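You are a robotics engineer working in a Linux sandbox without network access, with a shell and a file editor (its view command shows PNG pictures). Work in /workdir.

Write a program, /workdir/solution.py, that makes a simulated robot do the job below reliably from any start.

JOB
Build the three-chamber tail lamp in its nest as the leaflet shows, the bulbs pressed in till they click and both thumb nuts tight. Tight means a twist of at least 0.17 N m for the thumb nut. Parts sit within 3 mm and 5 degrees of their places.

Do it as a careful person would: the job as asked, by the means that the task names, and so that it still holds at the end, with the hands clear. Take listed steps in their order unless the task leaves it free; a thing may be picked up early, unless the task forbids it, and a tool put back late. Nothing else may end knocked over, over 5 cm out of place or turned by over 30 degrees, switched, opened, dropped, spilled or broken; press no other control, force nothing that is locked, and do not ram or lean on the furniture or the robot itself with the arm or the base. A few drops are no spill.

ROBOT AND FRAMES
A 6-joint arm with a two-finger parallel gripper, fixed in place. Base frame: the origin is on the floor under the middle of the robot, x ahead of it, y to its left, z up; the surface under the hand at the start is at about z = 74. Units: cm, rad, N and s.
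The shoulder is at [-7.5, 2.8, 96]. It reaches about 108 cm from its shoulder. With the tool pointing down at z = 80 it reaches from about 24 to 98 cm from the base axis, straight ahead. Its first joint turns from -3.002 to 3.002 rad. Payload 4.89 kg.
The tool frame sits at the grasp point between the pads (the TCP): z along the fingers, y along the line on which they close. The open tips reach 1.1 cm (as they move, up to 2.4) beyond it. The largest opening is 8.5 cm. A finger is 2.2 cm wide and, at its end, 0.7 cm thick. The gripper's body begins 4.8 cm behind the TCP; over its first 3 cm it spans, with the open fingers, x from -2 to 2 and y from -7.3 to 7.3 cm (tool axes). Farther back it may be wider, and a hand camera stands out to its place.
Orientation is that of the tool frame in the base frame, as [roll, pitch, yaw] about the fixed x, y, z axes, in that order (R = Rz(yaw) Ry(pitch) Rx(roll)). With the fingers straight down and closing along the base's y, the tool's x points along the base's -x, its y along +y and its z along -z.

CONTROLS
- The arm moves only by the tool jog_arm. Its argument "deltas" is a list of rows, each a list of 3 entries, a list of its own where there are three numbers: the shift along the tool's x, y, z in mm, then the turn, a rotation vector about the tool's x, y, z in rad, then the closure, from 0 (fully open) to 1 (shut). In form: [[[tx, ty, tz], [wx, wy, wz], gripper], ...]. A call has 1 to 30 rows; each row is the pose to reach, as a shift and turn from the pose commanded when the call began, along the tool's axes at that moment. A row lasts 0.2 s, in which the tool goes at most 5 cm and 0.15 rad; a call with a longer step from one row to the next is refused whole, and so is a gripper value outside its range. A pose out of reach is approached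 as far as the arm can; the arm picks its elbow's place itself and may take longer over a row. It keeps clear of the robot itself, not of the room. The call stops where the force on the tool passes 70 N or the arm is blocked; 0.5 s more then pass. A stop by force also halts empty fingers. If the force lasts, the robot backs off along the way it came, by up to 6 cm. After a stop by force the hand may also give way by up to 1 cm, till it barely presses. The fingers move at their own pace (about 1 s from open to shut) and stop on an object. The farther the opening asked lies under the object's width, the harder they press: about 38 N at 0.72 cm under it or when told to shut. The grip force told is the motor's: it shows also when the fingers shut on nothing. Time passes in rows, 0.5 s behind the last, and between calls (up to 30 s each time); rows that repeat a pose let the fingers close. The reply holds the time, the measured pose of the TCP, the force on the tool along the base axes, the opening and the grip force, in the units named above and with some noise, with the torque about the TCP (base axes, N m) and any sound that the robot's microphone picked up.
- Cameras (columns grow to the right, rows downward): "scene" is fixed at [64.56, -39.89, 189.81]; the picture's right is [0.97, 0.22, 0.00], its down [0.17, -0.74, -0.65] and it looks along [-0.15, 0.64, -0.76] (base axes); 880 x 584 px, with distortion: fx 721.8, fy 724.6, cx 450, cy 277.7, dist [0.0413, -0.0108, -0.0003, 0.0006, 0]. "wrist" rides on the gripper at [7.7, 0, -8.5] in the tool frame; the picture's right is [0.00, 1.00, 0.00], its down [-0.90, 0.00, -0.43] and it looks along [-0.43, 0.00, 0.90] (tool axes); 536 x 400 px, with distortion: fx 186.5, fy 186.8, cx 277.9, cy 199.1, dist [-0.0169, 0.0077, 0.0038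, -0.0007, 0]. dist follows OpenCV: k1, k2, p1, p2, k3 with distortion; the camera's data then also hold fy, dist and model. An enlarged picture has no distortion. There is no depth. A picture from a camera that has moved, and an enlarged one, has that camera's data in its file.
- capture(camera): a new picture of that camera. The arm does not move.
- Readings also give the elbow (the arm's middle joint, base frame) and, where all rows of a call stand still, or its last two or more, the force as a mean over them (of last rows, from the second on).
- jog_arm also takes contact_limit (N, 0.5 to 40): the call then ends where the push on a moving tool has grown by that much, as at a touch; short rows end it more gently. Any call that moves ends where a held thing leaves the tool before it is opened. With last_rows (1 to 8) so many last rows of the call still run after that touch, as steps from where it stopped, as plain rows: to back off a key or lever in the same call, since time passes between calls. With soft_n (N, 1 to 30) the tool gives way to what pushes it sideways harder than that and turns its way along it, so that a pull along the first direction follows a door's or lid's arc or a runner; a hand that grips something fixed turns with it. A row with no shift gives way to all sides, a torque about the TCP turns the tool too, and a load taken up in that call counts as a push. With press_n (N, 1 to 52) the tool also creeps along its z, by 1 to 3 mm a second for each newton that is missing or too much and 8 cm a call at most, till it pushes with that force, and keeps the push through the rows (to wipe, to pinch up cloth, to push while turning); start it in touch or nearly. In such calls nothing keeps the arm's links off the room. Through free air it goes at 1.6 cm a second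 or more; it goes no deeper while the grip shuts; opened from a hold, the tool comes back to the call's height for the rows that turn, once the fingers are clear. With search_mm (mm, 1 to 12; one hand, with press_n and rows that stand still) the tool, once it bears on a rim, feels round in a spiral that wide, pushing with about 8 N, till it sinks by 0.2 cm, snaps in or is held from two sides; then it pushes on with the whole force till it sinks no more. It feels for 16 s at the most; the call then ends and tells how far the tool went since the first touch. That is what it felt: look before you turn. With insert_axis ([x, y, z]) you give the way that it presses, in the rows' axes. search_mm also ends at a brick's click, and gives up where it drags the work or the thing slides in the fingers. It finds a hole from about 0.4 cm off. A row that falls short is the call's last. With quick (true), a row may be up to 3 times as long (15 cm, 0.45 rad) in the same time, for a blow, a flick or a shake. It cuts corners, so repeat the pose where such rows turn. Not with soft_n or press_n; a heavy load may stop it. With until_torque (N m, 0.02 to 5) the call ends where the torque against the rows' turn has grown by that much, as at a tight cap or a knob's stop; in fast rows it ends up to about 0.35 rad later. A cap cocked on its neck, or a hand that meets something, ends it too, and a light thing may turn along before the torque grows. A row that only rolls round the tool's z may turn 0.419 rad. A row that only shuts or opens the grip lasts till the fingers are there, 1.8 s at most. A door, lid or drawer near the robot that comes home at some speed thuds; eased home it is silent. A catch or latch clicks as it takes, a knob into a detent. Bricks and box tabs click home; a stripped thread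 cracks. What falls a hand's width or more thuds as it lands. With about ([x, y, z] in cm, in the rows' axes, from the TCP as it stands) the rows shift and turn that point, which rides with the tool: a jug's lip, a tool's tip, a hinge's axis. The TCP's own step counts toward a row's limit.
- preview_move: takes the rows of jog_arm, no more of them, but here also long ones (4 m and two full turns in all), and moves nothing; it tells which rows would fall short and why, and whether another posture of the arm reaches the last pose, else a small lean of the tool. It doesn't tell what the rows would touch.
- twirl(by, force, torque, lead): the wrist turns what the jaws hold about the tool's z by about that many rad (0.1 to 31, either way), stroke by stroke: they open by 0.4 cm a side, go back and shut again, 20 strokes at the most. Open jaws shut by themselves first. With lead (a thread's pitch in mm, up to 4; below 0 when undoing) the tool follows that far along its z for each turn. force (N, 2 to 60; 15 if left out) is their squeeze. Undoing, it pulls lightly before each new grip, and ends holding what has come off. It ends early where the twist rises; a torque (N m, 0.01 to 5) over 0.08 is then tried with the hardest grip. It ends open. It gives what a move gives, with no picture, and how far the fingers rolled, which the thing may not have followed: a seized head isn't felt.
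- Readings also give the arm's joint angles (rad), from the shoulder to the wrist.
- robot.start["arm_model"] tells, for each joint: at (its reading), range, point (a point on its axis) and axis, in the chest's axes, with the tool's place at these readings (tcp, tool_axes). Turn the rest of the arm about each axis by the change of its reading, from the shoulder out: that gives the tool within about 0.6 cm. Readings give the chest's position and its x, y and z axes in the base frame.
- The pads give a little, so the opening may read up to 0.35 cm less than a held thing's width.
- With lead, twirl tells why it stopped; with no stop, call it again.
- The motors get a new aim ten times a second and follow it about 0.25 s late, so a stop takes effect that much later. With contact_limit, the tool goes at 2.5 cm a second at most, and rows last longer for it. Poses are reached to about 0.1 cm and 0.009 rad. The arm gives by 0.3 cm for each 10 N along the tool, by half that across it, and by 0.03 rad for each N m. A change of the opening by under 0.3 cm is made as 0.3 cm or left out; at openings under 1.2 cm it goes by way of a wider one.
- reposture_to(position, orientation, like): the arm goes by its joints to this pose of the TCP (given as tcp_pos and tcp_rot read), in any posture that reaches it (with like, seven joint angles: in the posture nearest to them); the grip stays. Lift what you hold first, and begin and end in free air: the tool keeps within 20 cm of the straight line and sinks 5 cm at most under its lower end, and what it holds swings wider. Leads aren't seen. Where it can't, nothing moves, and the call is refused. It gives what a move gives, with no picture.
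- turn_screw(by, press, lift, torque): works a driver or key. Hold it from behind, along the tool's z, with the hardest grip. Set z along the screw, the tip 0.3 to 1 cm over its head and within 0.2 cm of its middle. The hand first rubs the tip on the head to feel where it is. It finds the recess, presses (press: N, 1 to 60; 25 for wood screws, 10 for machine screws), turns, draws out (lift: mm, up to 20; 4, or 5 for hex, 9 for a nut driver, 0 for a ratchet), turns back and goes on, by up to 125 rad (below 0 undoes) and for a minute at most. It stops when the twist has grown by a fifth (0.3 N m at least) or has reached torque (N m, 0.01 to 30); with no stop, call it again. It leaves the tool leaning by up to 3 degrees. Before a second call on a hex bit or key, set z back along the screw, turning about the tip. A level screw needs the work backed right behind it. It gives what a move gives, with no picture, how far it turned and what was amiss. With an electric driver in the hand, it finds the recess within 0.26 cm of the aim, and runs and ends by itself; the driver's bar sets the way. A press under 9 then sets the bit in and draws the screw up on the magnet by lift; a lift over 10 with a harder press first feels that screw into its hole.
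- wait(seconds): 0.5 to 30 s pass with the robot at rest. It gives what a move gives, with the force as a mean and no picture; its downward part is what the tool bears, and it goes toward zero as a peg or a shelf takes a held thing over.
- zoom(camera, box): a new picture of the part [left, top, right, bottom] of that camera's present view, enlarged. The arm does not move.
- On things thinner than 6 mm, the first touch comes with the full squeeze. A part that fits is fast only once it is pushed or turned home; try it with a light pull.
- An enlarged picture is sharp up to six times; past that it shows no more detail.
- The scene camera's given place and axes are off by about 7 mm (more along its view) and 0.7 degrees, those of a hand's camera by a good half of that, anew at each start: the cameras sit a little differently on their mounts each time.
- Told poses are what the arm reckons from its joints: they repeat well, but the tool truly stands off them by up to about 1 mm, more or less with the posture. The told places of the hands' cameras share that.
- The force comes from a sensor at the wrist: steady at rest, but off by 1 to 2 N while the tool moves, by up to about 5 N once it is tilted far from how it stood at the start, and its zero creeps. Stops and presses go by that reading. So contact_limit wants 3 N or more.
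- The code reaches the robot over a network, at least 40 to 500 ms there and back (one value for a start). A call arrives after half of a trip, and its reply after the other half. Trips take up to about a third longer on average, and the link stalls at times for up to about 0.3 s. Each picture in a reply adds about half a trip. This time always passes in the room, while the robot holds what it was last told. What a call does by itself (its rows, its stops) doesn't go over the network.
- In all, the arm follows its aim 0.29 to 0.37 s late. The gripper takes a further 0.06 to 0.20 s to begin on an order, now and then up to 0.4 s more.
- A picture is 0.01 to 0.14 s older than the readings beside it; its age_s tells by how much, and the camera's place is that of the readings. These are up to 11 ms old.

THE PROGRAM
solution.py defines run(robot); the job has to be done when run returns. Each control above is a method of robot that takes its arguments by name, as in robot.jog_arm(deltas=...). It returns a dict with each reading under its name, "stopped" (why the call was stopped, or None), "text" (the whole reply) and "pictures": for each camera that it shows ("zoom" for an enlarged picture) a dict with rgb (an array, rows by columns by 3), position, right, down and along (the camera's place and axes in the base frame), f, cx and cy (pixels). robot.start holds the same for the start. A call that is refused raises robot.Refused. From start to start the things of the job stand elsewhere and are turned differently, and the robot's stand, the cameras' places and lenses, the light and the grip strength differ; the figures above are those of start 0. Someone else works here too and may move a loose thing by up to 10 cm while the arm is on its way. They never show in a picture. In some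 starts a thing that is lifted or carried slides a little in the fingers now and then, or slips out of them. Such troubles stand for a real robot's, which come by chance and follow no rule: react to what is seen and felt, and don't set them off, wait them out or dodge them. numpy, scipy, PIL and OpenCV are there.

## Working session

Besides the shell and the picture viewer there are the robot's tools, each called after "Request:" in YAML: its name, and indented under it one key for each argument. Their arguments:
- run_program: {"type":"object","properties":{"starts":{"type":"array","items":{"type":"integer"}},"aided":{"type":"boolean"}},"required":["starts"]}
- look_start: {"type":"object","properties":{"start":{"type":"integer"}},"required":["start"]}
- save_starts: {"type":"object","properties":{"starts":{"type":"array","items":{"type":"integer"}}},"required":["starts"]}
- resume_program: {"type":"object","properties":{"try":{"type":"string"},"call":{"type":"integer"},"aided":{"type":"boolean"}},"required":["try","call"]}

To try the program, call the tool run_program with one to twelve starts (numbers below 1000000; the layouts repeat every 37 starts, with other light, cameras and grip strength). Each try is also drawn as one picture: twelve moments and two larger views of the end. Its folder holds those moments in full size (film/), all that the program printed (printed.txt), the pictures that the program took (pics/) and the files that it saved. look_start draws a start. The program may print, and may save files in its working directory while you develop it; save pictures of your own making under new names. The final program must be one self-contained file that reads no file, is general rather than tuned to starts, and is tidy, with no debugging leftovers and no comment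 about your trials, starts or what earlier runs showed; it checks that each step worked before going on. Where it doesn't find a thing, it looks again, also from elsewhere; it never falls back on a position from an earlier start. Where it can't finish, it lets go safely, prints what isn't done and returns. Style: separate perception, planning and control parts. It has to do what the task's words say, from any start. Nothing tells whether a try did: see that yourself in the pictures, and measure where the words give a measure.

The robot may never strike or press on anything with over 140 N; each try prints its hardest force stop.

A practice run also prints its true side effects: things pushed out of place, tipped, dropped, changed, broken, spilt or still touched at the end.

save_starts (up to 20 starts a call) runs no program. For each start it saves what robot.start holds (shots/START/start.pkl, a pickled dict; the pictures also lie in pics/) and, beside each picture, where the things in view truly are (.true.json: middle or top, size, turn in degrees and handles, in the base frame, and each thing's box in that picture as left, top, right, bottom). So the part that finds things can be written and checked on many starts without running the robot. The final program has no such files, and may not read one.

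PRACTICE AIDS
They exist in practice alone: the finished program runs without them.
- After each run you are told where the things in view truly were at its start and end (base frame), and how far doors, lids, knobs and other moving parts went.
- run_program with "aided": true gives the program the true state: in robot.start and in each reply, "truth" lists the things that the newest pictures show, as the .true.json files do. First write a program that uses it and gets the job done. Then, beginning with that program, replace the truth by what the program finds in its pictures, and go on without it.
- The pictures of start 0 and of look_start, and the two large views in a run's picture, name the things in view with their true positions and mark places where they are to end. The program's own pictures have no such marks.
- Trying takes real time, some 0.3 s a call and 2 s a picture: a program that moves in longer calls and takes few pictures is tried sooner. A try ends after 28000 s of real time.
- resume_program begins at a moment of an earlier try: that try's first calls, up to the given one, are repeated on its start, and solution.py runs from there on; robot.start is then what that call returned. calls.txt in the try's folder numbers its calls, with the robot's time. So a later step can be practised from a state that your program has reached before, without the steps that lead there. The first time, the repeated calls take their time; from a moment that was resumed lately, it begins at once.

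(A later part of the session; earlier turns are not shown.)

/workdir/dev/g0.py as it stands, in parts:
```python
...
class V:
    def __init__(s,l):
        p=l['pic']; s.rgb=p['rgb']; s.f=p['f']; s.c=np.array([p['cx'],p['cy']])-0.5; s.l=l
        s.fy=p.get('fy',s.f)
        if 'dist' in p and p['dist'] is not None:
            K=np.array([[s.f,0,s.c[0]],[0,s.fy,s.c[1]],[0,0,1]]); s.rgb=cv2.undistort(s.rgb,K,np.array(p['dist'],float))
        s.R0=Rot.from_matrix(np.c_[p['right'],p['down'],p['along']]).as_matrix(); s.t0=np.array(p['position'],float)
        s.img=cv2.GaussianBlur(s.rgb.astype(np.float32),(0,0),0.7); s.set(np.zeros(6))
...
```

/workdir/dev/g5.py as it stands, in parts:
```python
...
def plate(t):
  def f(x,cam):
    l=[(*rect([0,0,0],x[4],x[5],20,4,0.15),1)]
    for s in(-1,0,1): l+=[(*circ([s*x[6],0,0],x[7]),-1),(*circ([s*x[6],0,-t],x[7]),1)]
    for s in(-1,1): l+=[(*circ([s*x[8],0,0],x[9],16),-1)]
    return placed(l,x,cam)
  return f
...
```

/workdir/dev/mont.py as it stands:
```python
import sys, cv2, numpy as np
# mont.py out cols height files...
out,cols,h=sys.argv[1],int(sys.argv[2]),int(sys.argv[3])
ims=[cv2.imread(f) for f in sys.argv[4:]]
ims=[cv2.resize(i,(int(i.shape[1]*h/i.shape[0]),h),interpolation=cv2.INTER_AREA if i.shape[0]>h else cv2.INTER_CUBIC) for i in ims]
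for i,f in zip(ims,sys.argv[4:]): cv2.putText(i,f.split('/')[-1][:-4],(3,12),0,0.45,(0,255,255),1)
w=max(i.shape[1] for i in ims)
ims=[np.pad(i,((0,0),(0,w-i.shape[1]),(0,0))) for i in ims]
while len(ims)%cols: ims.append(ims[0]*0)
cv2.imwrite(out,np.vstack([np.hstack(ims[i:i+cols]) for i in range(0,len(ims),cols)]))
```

View /workdir/dev/v.png

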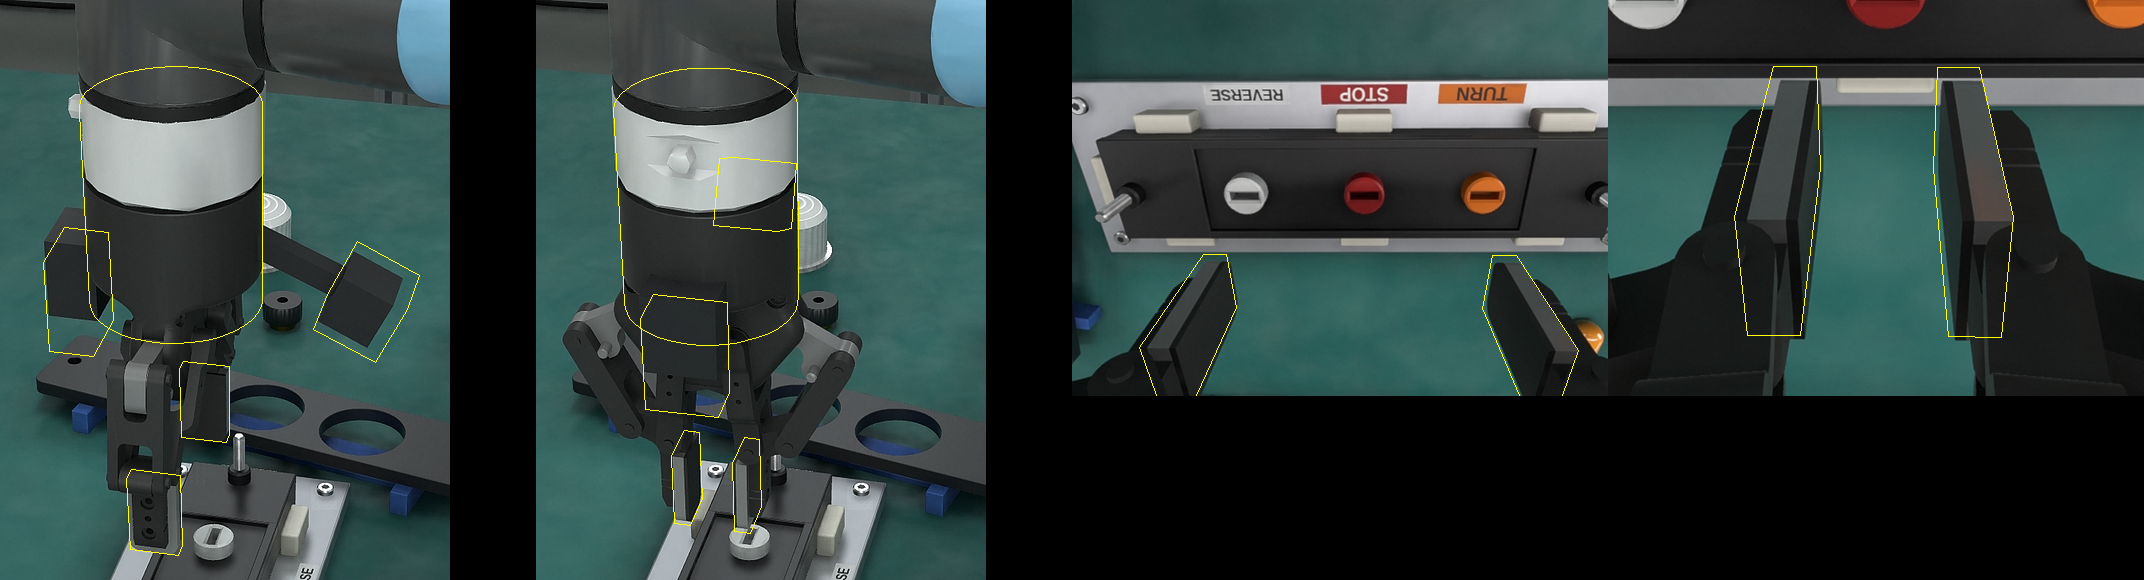

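```bash
cd /workdir
mkdir -p src; cat > src/a_base.py <<'E'
"""Builds the three-chamber tail lamp in its nest.

Order of the leaflet: reflector, three bulbs, gasket, three lenses, bezel, two thumb nuts.
Parts of this file: geometry, part models, perception, planning, control, the job.
Lengths are in cm, angles in rad, poses are 4 x 4 matrices in the robot's base frame.
"""
import itertools
from dataclasses import dataclass, field

import cv2
import numpy as np
from scipy import ndimage
from scipy.spatial import ConvexHull
from scipy.spatial.transform import Rotation

# ======================================================================================
# Geometry
# ======================================================================================

UP = np.array([0.0, 0.0, 1.0])


def turn(vector):
    return Rotation.from_rotvec(vector).as_matrix()


def turn_vector(matrix):
    return Rotation.from_matrix(matrix).as_rotvec()


def rot_x(angle):
    return turn([angle, 0, 0])


def rot_y(angle):
    return turn([0, angle, 0])


def rot_z(angle):
    return turn([0, 0, angle])


def make_pose(position=(0, 0, 0), rotation=None):
    pose = np.eye(4)
    pose[:3, 3] = position
    if rotation is not None:
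        pose[:3, :3] = rotation
    return pose


def spun(rotation):
    return make_pose(rotation=rotation)


def shifted(pose, offset):
    """The pose moved along the base axes."""
    return make_pose(pose[:3, 3] + offset, pose[:3, :3])


def inverse(pose):
    return make_pose(-pose[:3, :3].T @ pose[:3, 3], pose[:3, :3].T)


def carry(pose, points):
    return np.asarray(points, float) @ pose[:3, :3].T + pose[:3, 3]


def unit(vector):
    return vector / (np.linalg.norm(vector, axis=-1, keepdims=True) + 1e-12)


def heading(vector):
    return float(np.arctan2(vector[1], vector[0]))


def level(angle):
    return np.array([np.cos(angle), np.sin(angle), 0.0])


def wrap(angle, period=2 * np.pi):
    return (angle + period / 2) % period - period / 2


def angle_between(a, b):
    return float(np.arccos(np.clip(unit(a) @ unit(b), -1, 1)))


def flat_distance(a, b):
    return float(np.linalg.norm((np.asarray(a) - b)[:2]))


def swing(a, b):
    """The shortest rotation that takes direction a to direction b."""
    axis = np.cross(a, b)
    if np.linalg.norm(axis) < 1e-9:
        axis = np.cross(a, [0.6, 0.8, 0.01])
    return turn(unit(axis) * angle_between(a, b))


class Solid:
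    """A convex body, kept as its corners and its bounding planes."""

    def __init__(self, corners, planes=None):
        self.corners = np.asarray(corners, float)
        if planes is None:
            planes = np.unique(np.round(ConvexHull(self.corners).equations, 5), axis=0)
        self.planes = planes
        self.middle = (self.corners.max(0) + self.corners.min(0)) / 2
        self.radius = float(np.linalg.norm(self.corners - self.middle, axis=1).max())

    def at(self, pose):
        normals = self.planes[:, :3] @ pose[:3, :3].T
        return Solid(carry(pose, self.corners), np.c_[normals, self.planes[:, 3] - normals @ pose[:3, 3]])

    def distance(self, points):
        """A lower bound of the distance to the body; below zero inside."""
        return (points @ self.planes[:, :3].T + self.planes[:, 3]).max(-1)

    def hides(self, eye, points, margin=0.0):
        """Which points lie behind the body (grown by margin) as seen from the eye."""
        rays = points - eye
        room = margin - self.planes[:, 3] - self.planes[:, :3] @ eye
        slope = rays @ self.planes[:, :3].T
        slope[np.abs(slope) < 1e-9] = 1e-9
        enter = np.where(slope < 0, room / slope, 0.0).max(1)
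        leave = np.where(slope > 0, room / slope, np.inf).min(1)
        return (enter < leave) & (enter < 1 - 0.03 / np.linalg.norm(rays, axis=1))


def box_corners(x, y, z):
    return np.array(list(itertools.product(x, y, z)), float)


def box(x, y, z):
    return Solid(box_corners(x, y, z))


def ring(radius, z, x=0.0, count=32):
    angle = np.arange(count) * 2 * np.pi / count
    return np.c_[x + radius * np.cos(angle), radius * np.sin(angle), np.full(count, z)]


def lathe(profile, x=0.0, count=32):
    """A round body from (height, radius) pairs."""
    return Solid(np.vstack([ring(radius, z, x, count) for z, radius in profile]))


def slab(length, width, z, corner):
    """A plate with rounded corners."""
    centres = box_corners((corner - length / 2, length / 2 - corner), (corner - width / 2, width / 2 - corner), z)
    return Solid((centres[:, None] + ring(corner, 0, count=12)).reshape(-1, 3))


def circle_edge(radius, z, x=0.0, side=0, count=36):
    """Samples of a level circle: points, tangents, and the half that shows (1 far, -1 near, 0 both)."""
    points = ring(radius, z, x, count)
    return np.c_[points, np.cross(UP, ring(1, 0, count=count)), np.full(count, side)]


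def line_edge(start, end, count):
    start, end = np.array(start, float), np.array(end, float)
    share = (np.arange(count)[:, None] + 0.75) / (count + 0.5)
    return np.c_[start + (end - start) * share, np.tile(unit(end - start), (count, 1)), np.zeros(count)]


def frame_edge(x, y, z, counts):
    corners = [(x[0], y[0], z), (x[1], y[0], z), (x[1], y[1], z), (x[0], y[1], z)]
    return np.vstack([line_edge(corners[i], corners[(i + 1) % 4], counts[i % 2]) for i in range(4)])


# ======================================================================================
# Part models
# ======================================================================================

TABLE_Z = 74.0
CHAMBERS = {"orange": -6.0, "red": 0.0, "white": 6.0}
STUDS = (-11.8, 11.8)
# Heights over the nest's plate.
NEST_THICKNESS = 1.0
POCKET_FLOOR = 2.0
HOUSING_TOP = 2.2
SOCKET_TOP = 2.78
GASKET_TOP = 2.6
COLLAR_TOP = 2.9
BEZEL_TOP = 3.7
STUD_TOP = 4.9
# A bulb's origin is the middle of its glass; x runs along its blade's width, z to its dome.
BULB_SHOULDER = 1.4
BLADE_LENGTH = 0.8
BULB_CROWN = 1.3
NUT_HEIGHT = 1.7
THREAD_PITCH_MM = 1.0


@dataclass
class Shape:
    """What the camera can match (outlines of solids, drawn edges) and what the hand must avoid."""
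    solids: list
    edges: np.ndarray = field(default_factory=lambda: np.zeros((0, 7)))
    bulk: list = None

    def __post_init__(self):
        self.bulk = self.bulk or self.solids
        self.corners = np.vstack([solid.corners for solid in self.bulk])
        self.radius = float(np.linalg.norm(self.corners, axis=1).max())


def holed_plate(thickness, big, small):
    holes = [(x, big, 40) for x in CHAMBERS.values()] + [(x, small, 14) for x in STUDS]
    edges = [circle_edge(r, thickness, x, -1, n) for x, r, n in holes]
    edges += [circle_edge(r, 0, x, 1, n) for x, r, n in holes[:3]]
    return Shape([slab(26, 5.6, (0, thickness), 0.6)], np.vstack(edges))


def nest_shape(bare):
    """The nest with the housing; the sockets and the pocket show only while it is bare."""
    solids = [box((-15.95, 15.95), (-5.13, 5.13), (-NEST_THICKNESS + 0.05, 0)),
              box((-13, 13), (-2.8, 2.8), (0, HOUSING_TOP - 0.03))]
    solids += [lathe([(COLLAR_TOP, 0.295), (STUD_TOP - 0.08, 0.295), (STUD_TOP, 0.24)], x, 16) for x in STUDS]
    blocks = [box((x - 1.3, x + 1.3), (side * 2.85, side * 3.65), (0, 1.4))
              for x in (-10.2, 0, 10.2) for side in (-1, 1)]
    blocks += [box((side * 13.05, side * 14.05), (-1.5, 1.5), (0, 1.4)) for side in (-1, 1)]
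    collars = [lathe([(HOUSING_TOP, 0.6), (COLLAR_TOP, 0.6)], x, 12) for x in STUDS]
    sockets = [lathe([(POCKET_FLOOR, 1.0), (SOCKET_TOP - 0.1, 1.0), (SOCKET_TOP, 0.9)], x) for x in CHAMBERS.values()]
    edges = [frame_edge((x - 2.2, x + 2.2), (-5.0, -4.0), 0.02, (4, 3)) for x in (-6, 0)]
    return Shape(solids + (sockets if bare else []), np.vstack(edges), solids + blocks + collars + sockets)


def leaflet_shape():
    """The stand of the leaflet; its origin is the middle of its front foot."""
    return Shape([Solid([(x, y, z) for x in (-21.2, 21.2) for y, z in ((0, 0), (14.7, 26.7), (20, 0))])])


SHAPES = {
    "nest": nest_shape(False),
    "bare nest": nest_shape(True),
    "leaflet": leaflet_shape(),
    "reflector": Shape([slab(16.4, 4.4, (0, 0.2), 0.4)]
                       + [lathe([(0.2, 1.85), (1.48, 1.85), (1.6, 1.75)], x) for x in CHAMBERS.values()]),
    "gasket": holed_plate(0.4, 1.97, 0.68),
    "bezel": holed_plate(0.8, 2.33, 0.36),
    "lens": Shape([lathe([(0, 2.55), (0.3, 2.55)], count=48),
                   lathe([(0.3, 2.25), (2.97, 2.25), (3.39, 1.95), (3.6, 0.8)], count=48)]),
    "nut": Shape([lathe([(0, 0.78), (0.5, 0.78)]), lathe([(0.5, 1.17), (NUT_HEIGHT, 1.17)])],
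                 circle_edge(0.32, NUT_HEIGHT + 0.01, count=12)),
    "bulb": Shape([box((-0.69, 0.69), (-0.187, 0.187), (-BULB_SHOULDER - BLADE_LENGTH + 0.02, -BULB_SHOULDER)),
                   lathe([(-BULB_SHOULDER, 0.905), (-0.95, 0.905)], count=24),
                   lathe([(-0.95, 0.77), (-0.6, 1.0), (0.6, 1.0), (0.96, 0.9), (1.23, 0.63), (BULB_CROWN, 0.15)],
                         count=24)]),
    "rack": Shape([box((-7.5, 7.5), (-2, 2), (0, 1.17))]
                  + [lathe([(1.17, 1.0), (1.9, 1.0), (2.0, 0.9)], x, 24) for x in (-5, 0, 5)]),
    "rest": Shape([box((-10.1, 10.1), (-1.3, 1.3), (0, 1.0))]
                  + [box((x - 0.6, x + 0.6), (-3.6, 3.6), (0, 1.4)) for x in (-9.5, 9.5)]),
}


@dataclass(eq=False)
class Thing:
    kind: str
    pose: np.ndarray
    colour: str = ""
    support: float = 0.0
    fitted: bool = False

    @property
    def shape(self):
        return SHAPES[self.kind]

    @property
    def position(self):
        return self.pose[:3, 3]

    @property
    def name(self):
        return f"{self.colour} {self.kind}".strip()

    def bulk(self):
        return [solid.at(self.pose) for solid in self.shape.bulk]


FULL_OPENING = 8.5
PAD_HALF_WIDTH = 1.1
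CAMERA_IN_TOOL = make_pose((7.7, 0, -8.5), np.c_[[0, 1, 0], [-0.9035, 0, -0.4286], [-0.4286, 0, 0.9035]])


def tip_reach(opening):
    """How far the fingertips stand beyond the TCP; they swing on links of 5.7 cm."""
    return float(np.sqrt(5.715 ** 2 - (3.76 - (FULL_OPENING - opening) / 2) ** 2) - 3.28)


def hand_solids(opening):
    """The fingers (pad, back and links of each), the palm, the body, the camera and the rear box."""
    tip, half = tip_reach(opening), opening / 2
    solids = []
    for side in (-1, 1):
        pad = box_corners((-PAD_HALF_WIDTH, PAD_HALF_WIDTH), (half, half + 0.72), (tip - 3.75, tip))
        back = np.vstack([box_corners((-0.8, 0.8), (half + 0.5, half + 0.75), (tip - 0.1,)),
                          box_corners((-0.8, 0.8), (half + 0.5, half + 1.4), (tip - 0.9, tip - 3.75))])
        links = np.vstack([box_corners((-1.5, 1.5), (half + 0.3, half + 2.6), (tip - 3.6,)),
                           box_corners((-2, 2), (half + 0.3, half + 3.0), (tip - 5.0,)),
                           box_corners((-2, 2), (1.0, 6.2 + 0.13 * opening), (-7.0 + 0.2 * opening, -8.5))])
        solids += [Solid(corners * (1, side, 1)) for corners in (pad, back, links)]
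    solids += [box((-2, 2), (-4, 4), (-9, -4.8)), lathe([(-8, 3.0), (-9.3, 3.9), (-19, 3.9)], count=12),
               box((-1.3, 1.3), (-1.3, 1.3), (-2.7, -0.1)).at(CAMERA_IN_TOOL),
               box((-5.5, -3.0), (-1.7, 1.7), (-12.2, -7.7))]
    return solids


E
cat > src/b_see.py <<'E'
# ======================================================================================
# Perception: views and edge fitting
# ======================================================================================

class View:
    """An undistorted picture with the camera's pose; mount corrects the told pose."""

    def __init__(self, picture, mount=None):
        self.rgb = np.ascontiguousarray(picture["rgb"][..., :3])
        self.focal = np.array([picture["f"], picture.get("fy") or picture["f"]], float)
        self.centre = np.array([picture["cx"], picture["cy"]], float) - 0.5
        if picture.get("dist") is not None:
            matrix = np.eye(3)
            matrix[(0, 1), (0, 1)], matrix[:2, 2] = self.focal, self.centre
            self.rgb = cv2.undistort(self.rgb, matrix, np.array(picture["dist"], float))
        self.size = np.array(self.rgb.shape[1::-1])
        axes = np.c_[picture["right"], picture["down"], picture["along"]]
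        self.told = make_pose(picture["position"], Rotation.from_matrix(axes).as_matrix())
        self.pose = self.told if mount is None else self.told @ mount
        self.smooth = cv2.GaussianBlur(self.rgb.astype(np.float32), (0, 0), 0.8)
        self.blockers = []

    @property
    def eye(self):
        return self.pose[:3, 3]

    def local(self, points):
        return (points - self.eye) @ self.pose[:3, :3]

    def project(self, points):
        local = self.local(points)
        return local[..., :2] / np.maximum(local[..., 2:], 0.1) * self.focal + self.centre

    def shows(self, points, border=2.0):
        pixels = self.project(points)
        inside = ((pixels >= border) & (pixels <= self.size - 1 - border)).all(-1)
        return inside & (self.local(points)[..., 2] > 1)

    def on_level(self, pixels, z):
        """Where the rays through these pixels meet the level plane at height z."""
        slopes = (np.asarray(pixels, float) - self.centre) / self.focal
        rays = np.concatenate([slopes, np.ones(slopes.shape[:-1] + (1,))], -1) @ self.pose[:3, :3].T
        return self.eye + rays * ((z - self.eye[2]) / np.minimum(rays[..., 2:], -1e-3))

    def sample(self, image, points):
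        pixels = self.project(points).astype(np.float32)
        return cv2.remap(image, pixels[..., 0], pixels[..., 1], cv2.INTER_LINEAR)

    def cover(self, solids):
        """The mask of the pixels that these solids cover."""
        mask = np.zeros(self.rgb.shape[:2], np.uint8)
        for solid in solids:
            corners = solid.corners[self.local(solid.corners)[:, 2] > 0.3]
            if len(corners) > 2:
                pixels = np.clip(self.project(corners), -2e4, 2e4).round().astype(np.int32)
                cv2.fillConvexPoly(mask, cv2.convexHull(pixels), 1)
        return mask > 0


def outline(view, solid, spacing):
    """Points and tangents along the outline of a convex solid, about spacing cm apart."""
    if view.local(solid.corners)[:, 2].min() < 0.3:
        return np.zeros((0, 6))
    order = cv2.convexHull(view.project(solid.corners).astype(np.float32), returnPoints=False)[:, 0]
    corners = solid.corners[order]
    sides = np.roll(corners, -1, 0) - corners
    lengths = np.linalg.norm(np.cross(sides, unit(corners - view.eye)), axis=1) + 1e-9
    ends = np.cumsum(lengths)
    marks = np.arange(0.5, max(12, int(ends[-1] / spacing))) / max(12, int(ends[-1] / spacing)) * ends[-1]
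    index = np.searchsorted(ends, marks)
    share = 1 - (ends[index] - marks) / lengths[index]
    return np.c_[corners[index] + sides[index] * share[:, None], unit(sides[index])]


def visible_edges(view, shape, pose):
    """The model's edges that the view should show: points and tangents in the base frame."""
    solids = [solid.at(pose) for solid in shape.solids]
    bulk = solids if shape.bulk is shape.solids else [solid.at(pose) for solid in shape.bulk]
    samples = [outline(view, solid, np.clip(solid.radius / 14, 0.07, 0.6)) for solid in solids]
    samples = np.vstack(samples)
    for solid in bulk:
        samples = samples[~solid.hides(view.eye, samples[:, :3], -0.02)]
    points, tangents = carry(pose, shape.edges[:, :3]), shape.edges[:, 3:6] @ pose[:3, :3].T
    facing = ((view.eye - points) * np.cross(tangents, pose[:3, 2])).sum(1)
    keep = facing * shape.edges[:, 6] <= 0
    for solid in bulk:
        keep &= ~solid.hides(view.eye, points, -0.02) | (shape.edges[:, 6] != 0)
    samples = np.vstack([samples, np.c_[points, tangents][keep]])
    samples = samples[view.shows(samples[:, :3], 4)]
    for solid in view.blockers:
        samples = samples[~solid.hides(view.eye, samples[:, :3], 0.06)]
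    return samples[:, :3], samples[:, 3:]


class EdgeScan:
    """The picture's contrast across each of the model's edges, within reach cm of them."""

    def __init__(self, view, shape, pose, reach):
        self.view = view
        points, tangents = visible_edges(view, shape, pose)
        self.count = len(points)
        if not self.count:
            return
        self.model_points = carry(inverse(pose), points)
        self.pixels = view.project(points)
        along = unit(view.project(points + 0.01 * tangents) - self.pixels)
        self.normals = np.c_[along[:, 1], -along[:, 0]]
        self.scale = view.focal[0] / np.median(view.local(points)[:, 2])
        self.noise = np.hypot(0.5, 0.008 * self.scale)
        span = int(max(reach * self.scale, 3 * self.noise) + 2)
        steps = np.arange(-span, span + 1)
        grid = (self.pixels[:, None] + self.normals[:, None] * steps[:, None]).astype(np.float32)
        profile = sum(cv2.remap(view.smooth, *np.moveaxis(grid + np.float32(k * along[:, None]), 2, 0),
                                cv2.INTER_LINEAR, borderMode=cv2.BORDER_REPLICATE) for k in (-1.5, 0, 1.5)) / 3
        contrast = np.linalg.norm(profile[:, 2:] - profile[:, :-2], axis=2) / (profile[:, 1:-1].mean(2) + 40)
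        before, here, after = contrast[:, :-2], contrast[:, 1:-1], contrast[:, 2:]
        self.offsets = steps[2:-2] + np.clip(0.5 * (before - after) / (before - 2 * here + after - 1e-9), -0.5, 0.5)
        strength = np.maximum(here - 0.03, 0)
        self.strength = np.where((here >= before) & (here > after), strength / (strength + 0.1), 0)

    def displacement(self, pose):
        return ((self.view.project(carry(pose, self.model_points)) - self.pixels) * self.normals).sum(1)

    def agreement(self, displacement, width):
        gap = self.offsets - displacement[:, None]
        return self.strength * np.exp(-0.5 * (gap / width) ** 2)

    def support(self, pose):
        """For each edge sample, from 0 to 1, how well the picture bears it out."""
        return np.minimum(self.agreement(self.displacement(pose), 1.5 * self.noise).max(1) / 0.4, 1)

    def equations(self, pose, width):
        """Weighted rows for a step of the part (6 columns) and of the camera's mount (6 more)."""
        displacement = self.displacement(pose)
        agreement = self.agreement(displacement, max(width * self.scale, 1.2 * self.noise))
        best = agreement.argmax(1)[:, None]
        weight = np.take_along_axis(agreement, best, 1)[:, 0]
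        gap = np.take_along_axis(self.offsets, best, 1)[:, 0] - displacement
        points = carry(pose, self.model_points)
        local = self.view.local(points)
        slope = np.c_[self.normals, -(self.normals * local[:, :2]).sum(1) / local[:, 2]]
        slope *= self.view.focal[0] / local[:, 2:]
        in_base = slope @ self.view.pose[:3, :3].T
        rows = np.c_[in_base, np.cross(points - pose[:3, 3], in_base), -slope, -np.cross(local, slope)]
        weight = np.sqrt(weight * min(1, 60 / self.count)) / np.hypot(self.noise, 0.3 * width * self.scale)
        return rows * weight[:, None], gap * weight


def edge_support(shape, views, pose):
    scans = [scan for scan in (EdgeScan(view, shape, pose, 0.0) for view in views) if scan.count]
    marks = np.concatenate([scan.support(pose) for scan in scans] + [np.zeros(0)])
    return float(marks.sum() / max(len(marks), 25))


def best_shift(shape, views, pose, axes, reach):
    """The shift along two axes, within reach, under which the most edges match."""
    step = max(reach / 10, 0.04)
    shifts = np.array(list(itertools.product(np.arange(-reach, reach + 1e-6, step), repeat=2)))
    total = -0.02 * (shifts ** 2).sum(1) / reach ** 2
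    scans = [scan for scan in (EdgeScan(view, shape, pose, 1.5 * reach) for view in views) if scan.count]
    for scan in scans:
        rates = np.array([scan.displacement(shifted(pose, 0.1 * axis)) * 10 for axis in axes])
        blurred = ndimage.gaussian_filter1d(scan.strength, max(0.6 * step * scan.scale, 1), axis=1)
        blurred = np.minimum(blurred / (np.percentile(blurred.max(1), 60) + 1e-6), 1)
        index = np.clip(np.round(shifts @ rates) + blurred.shape[1] // 2, 0, blurred.shape[1] - 1).astype(int)
        total += blurred[np.arange(scan.count), index].sum(1) / sum(each.count for each in scans)
    return shifted(pose, shifts[total.argmax()] @ np.array(axes))


def fit_pose(shape, views, guess, spread, axes=None, reach=0.3, start=None, mount_spread=None):
    """Moves a model till its edges lie on the picture's.

    spread says how far the pose may be from the guess (three shifts and three turns, along axes).
    With mount_spread the views' common mount is fitted too. Returns the pose and its support.
    """
    axes = np.eye(3) if axes is None else axes
    prior = np.zeros((12, 12))
    prior[:3, :3] = prior[3:6, 3:6] = axes.T
    prior[6:, 6:] = np.eye(6)
    prior /= np.r_[spread, np.full(6, 1e-6) if mount_spread is None else mount_spread][:, None]
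    pose = guess if start is None else start
    widths = [width for width in reach * 0.5 ** np.arange(1, 7) if width > 0.015] + [0.0]
    for width in widths:
        scans = [scan for scan in (EdgeScan(view, shape, pose, 3 * width) for view in views) if scan.count]
        for _ in range(3 if scans else 0):
            mount = inverse(views[0].told) @ views[0].pose
            drift = np.r_[pose[:3, 3] - guess[:3, 3], turn_vector(pose[:3, :3] @ guess[:3, :3].T),
                          np.zeros(6) if mount_spread is None else np.r_[mount[:3, 3], turn_vector(mount[:3, :3])]]
            rows, gaps = zip(*[scan.equations(pose, width) for scan in scans], (prior, -prior @ drift))
            step = np.linalg.lstsq(np.vstack(rows), np.concatenate(gaps), rcond=None)[0]
            pose = make_pose(pose[:3, 3] + step[:3], turn(step[3:6]) @ pose[:3, :3])
            if mount_spread is not None:
                for view in views:
                    view.pose = view.told @ mount @ make_pose(step[6:9], turn(step[9:]))
    return pose, edge_support(shape, views, pose)


E
```

```text
(no output)
```

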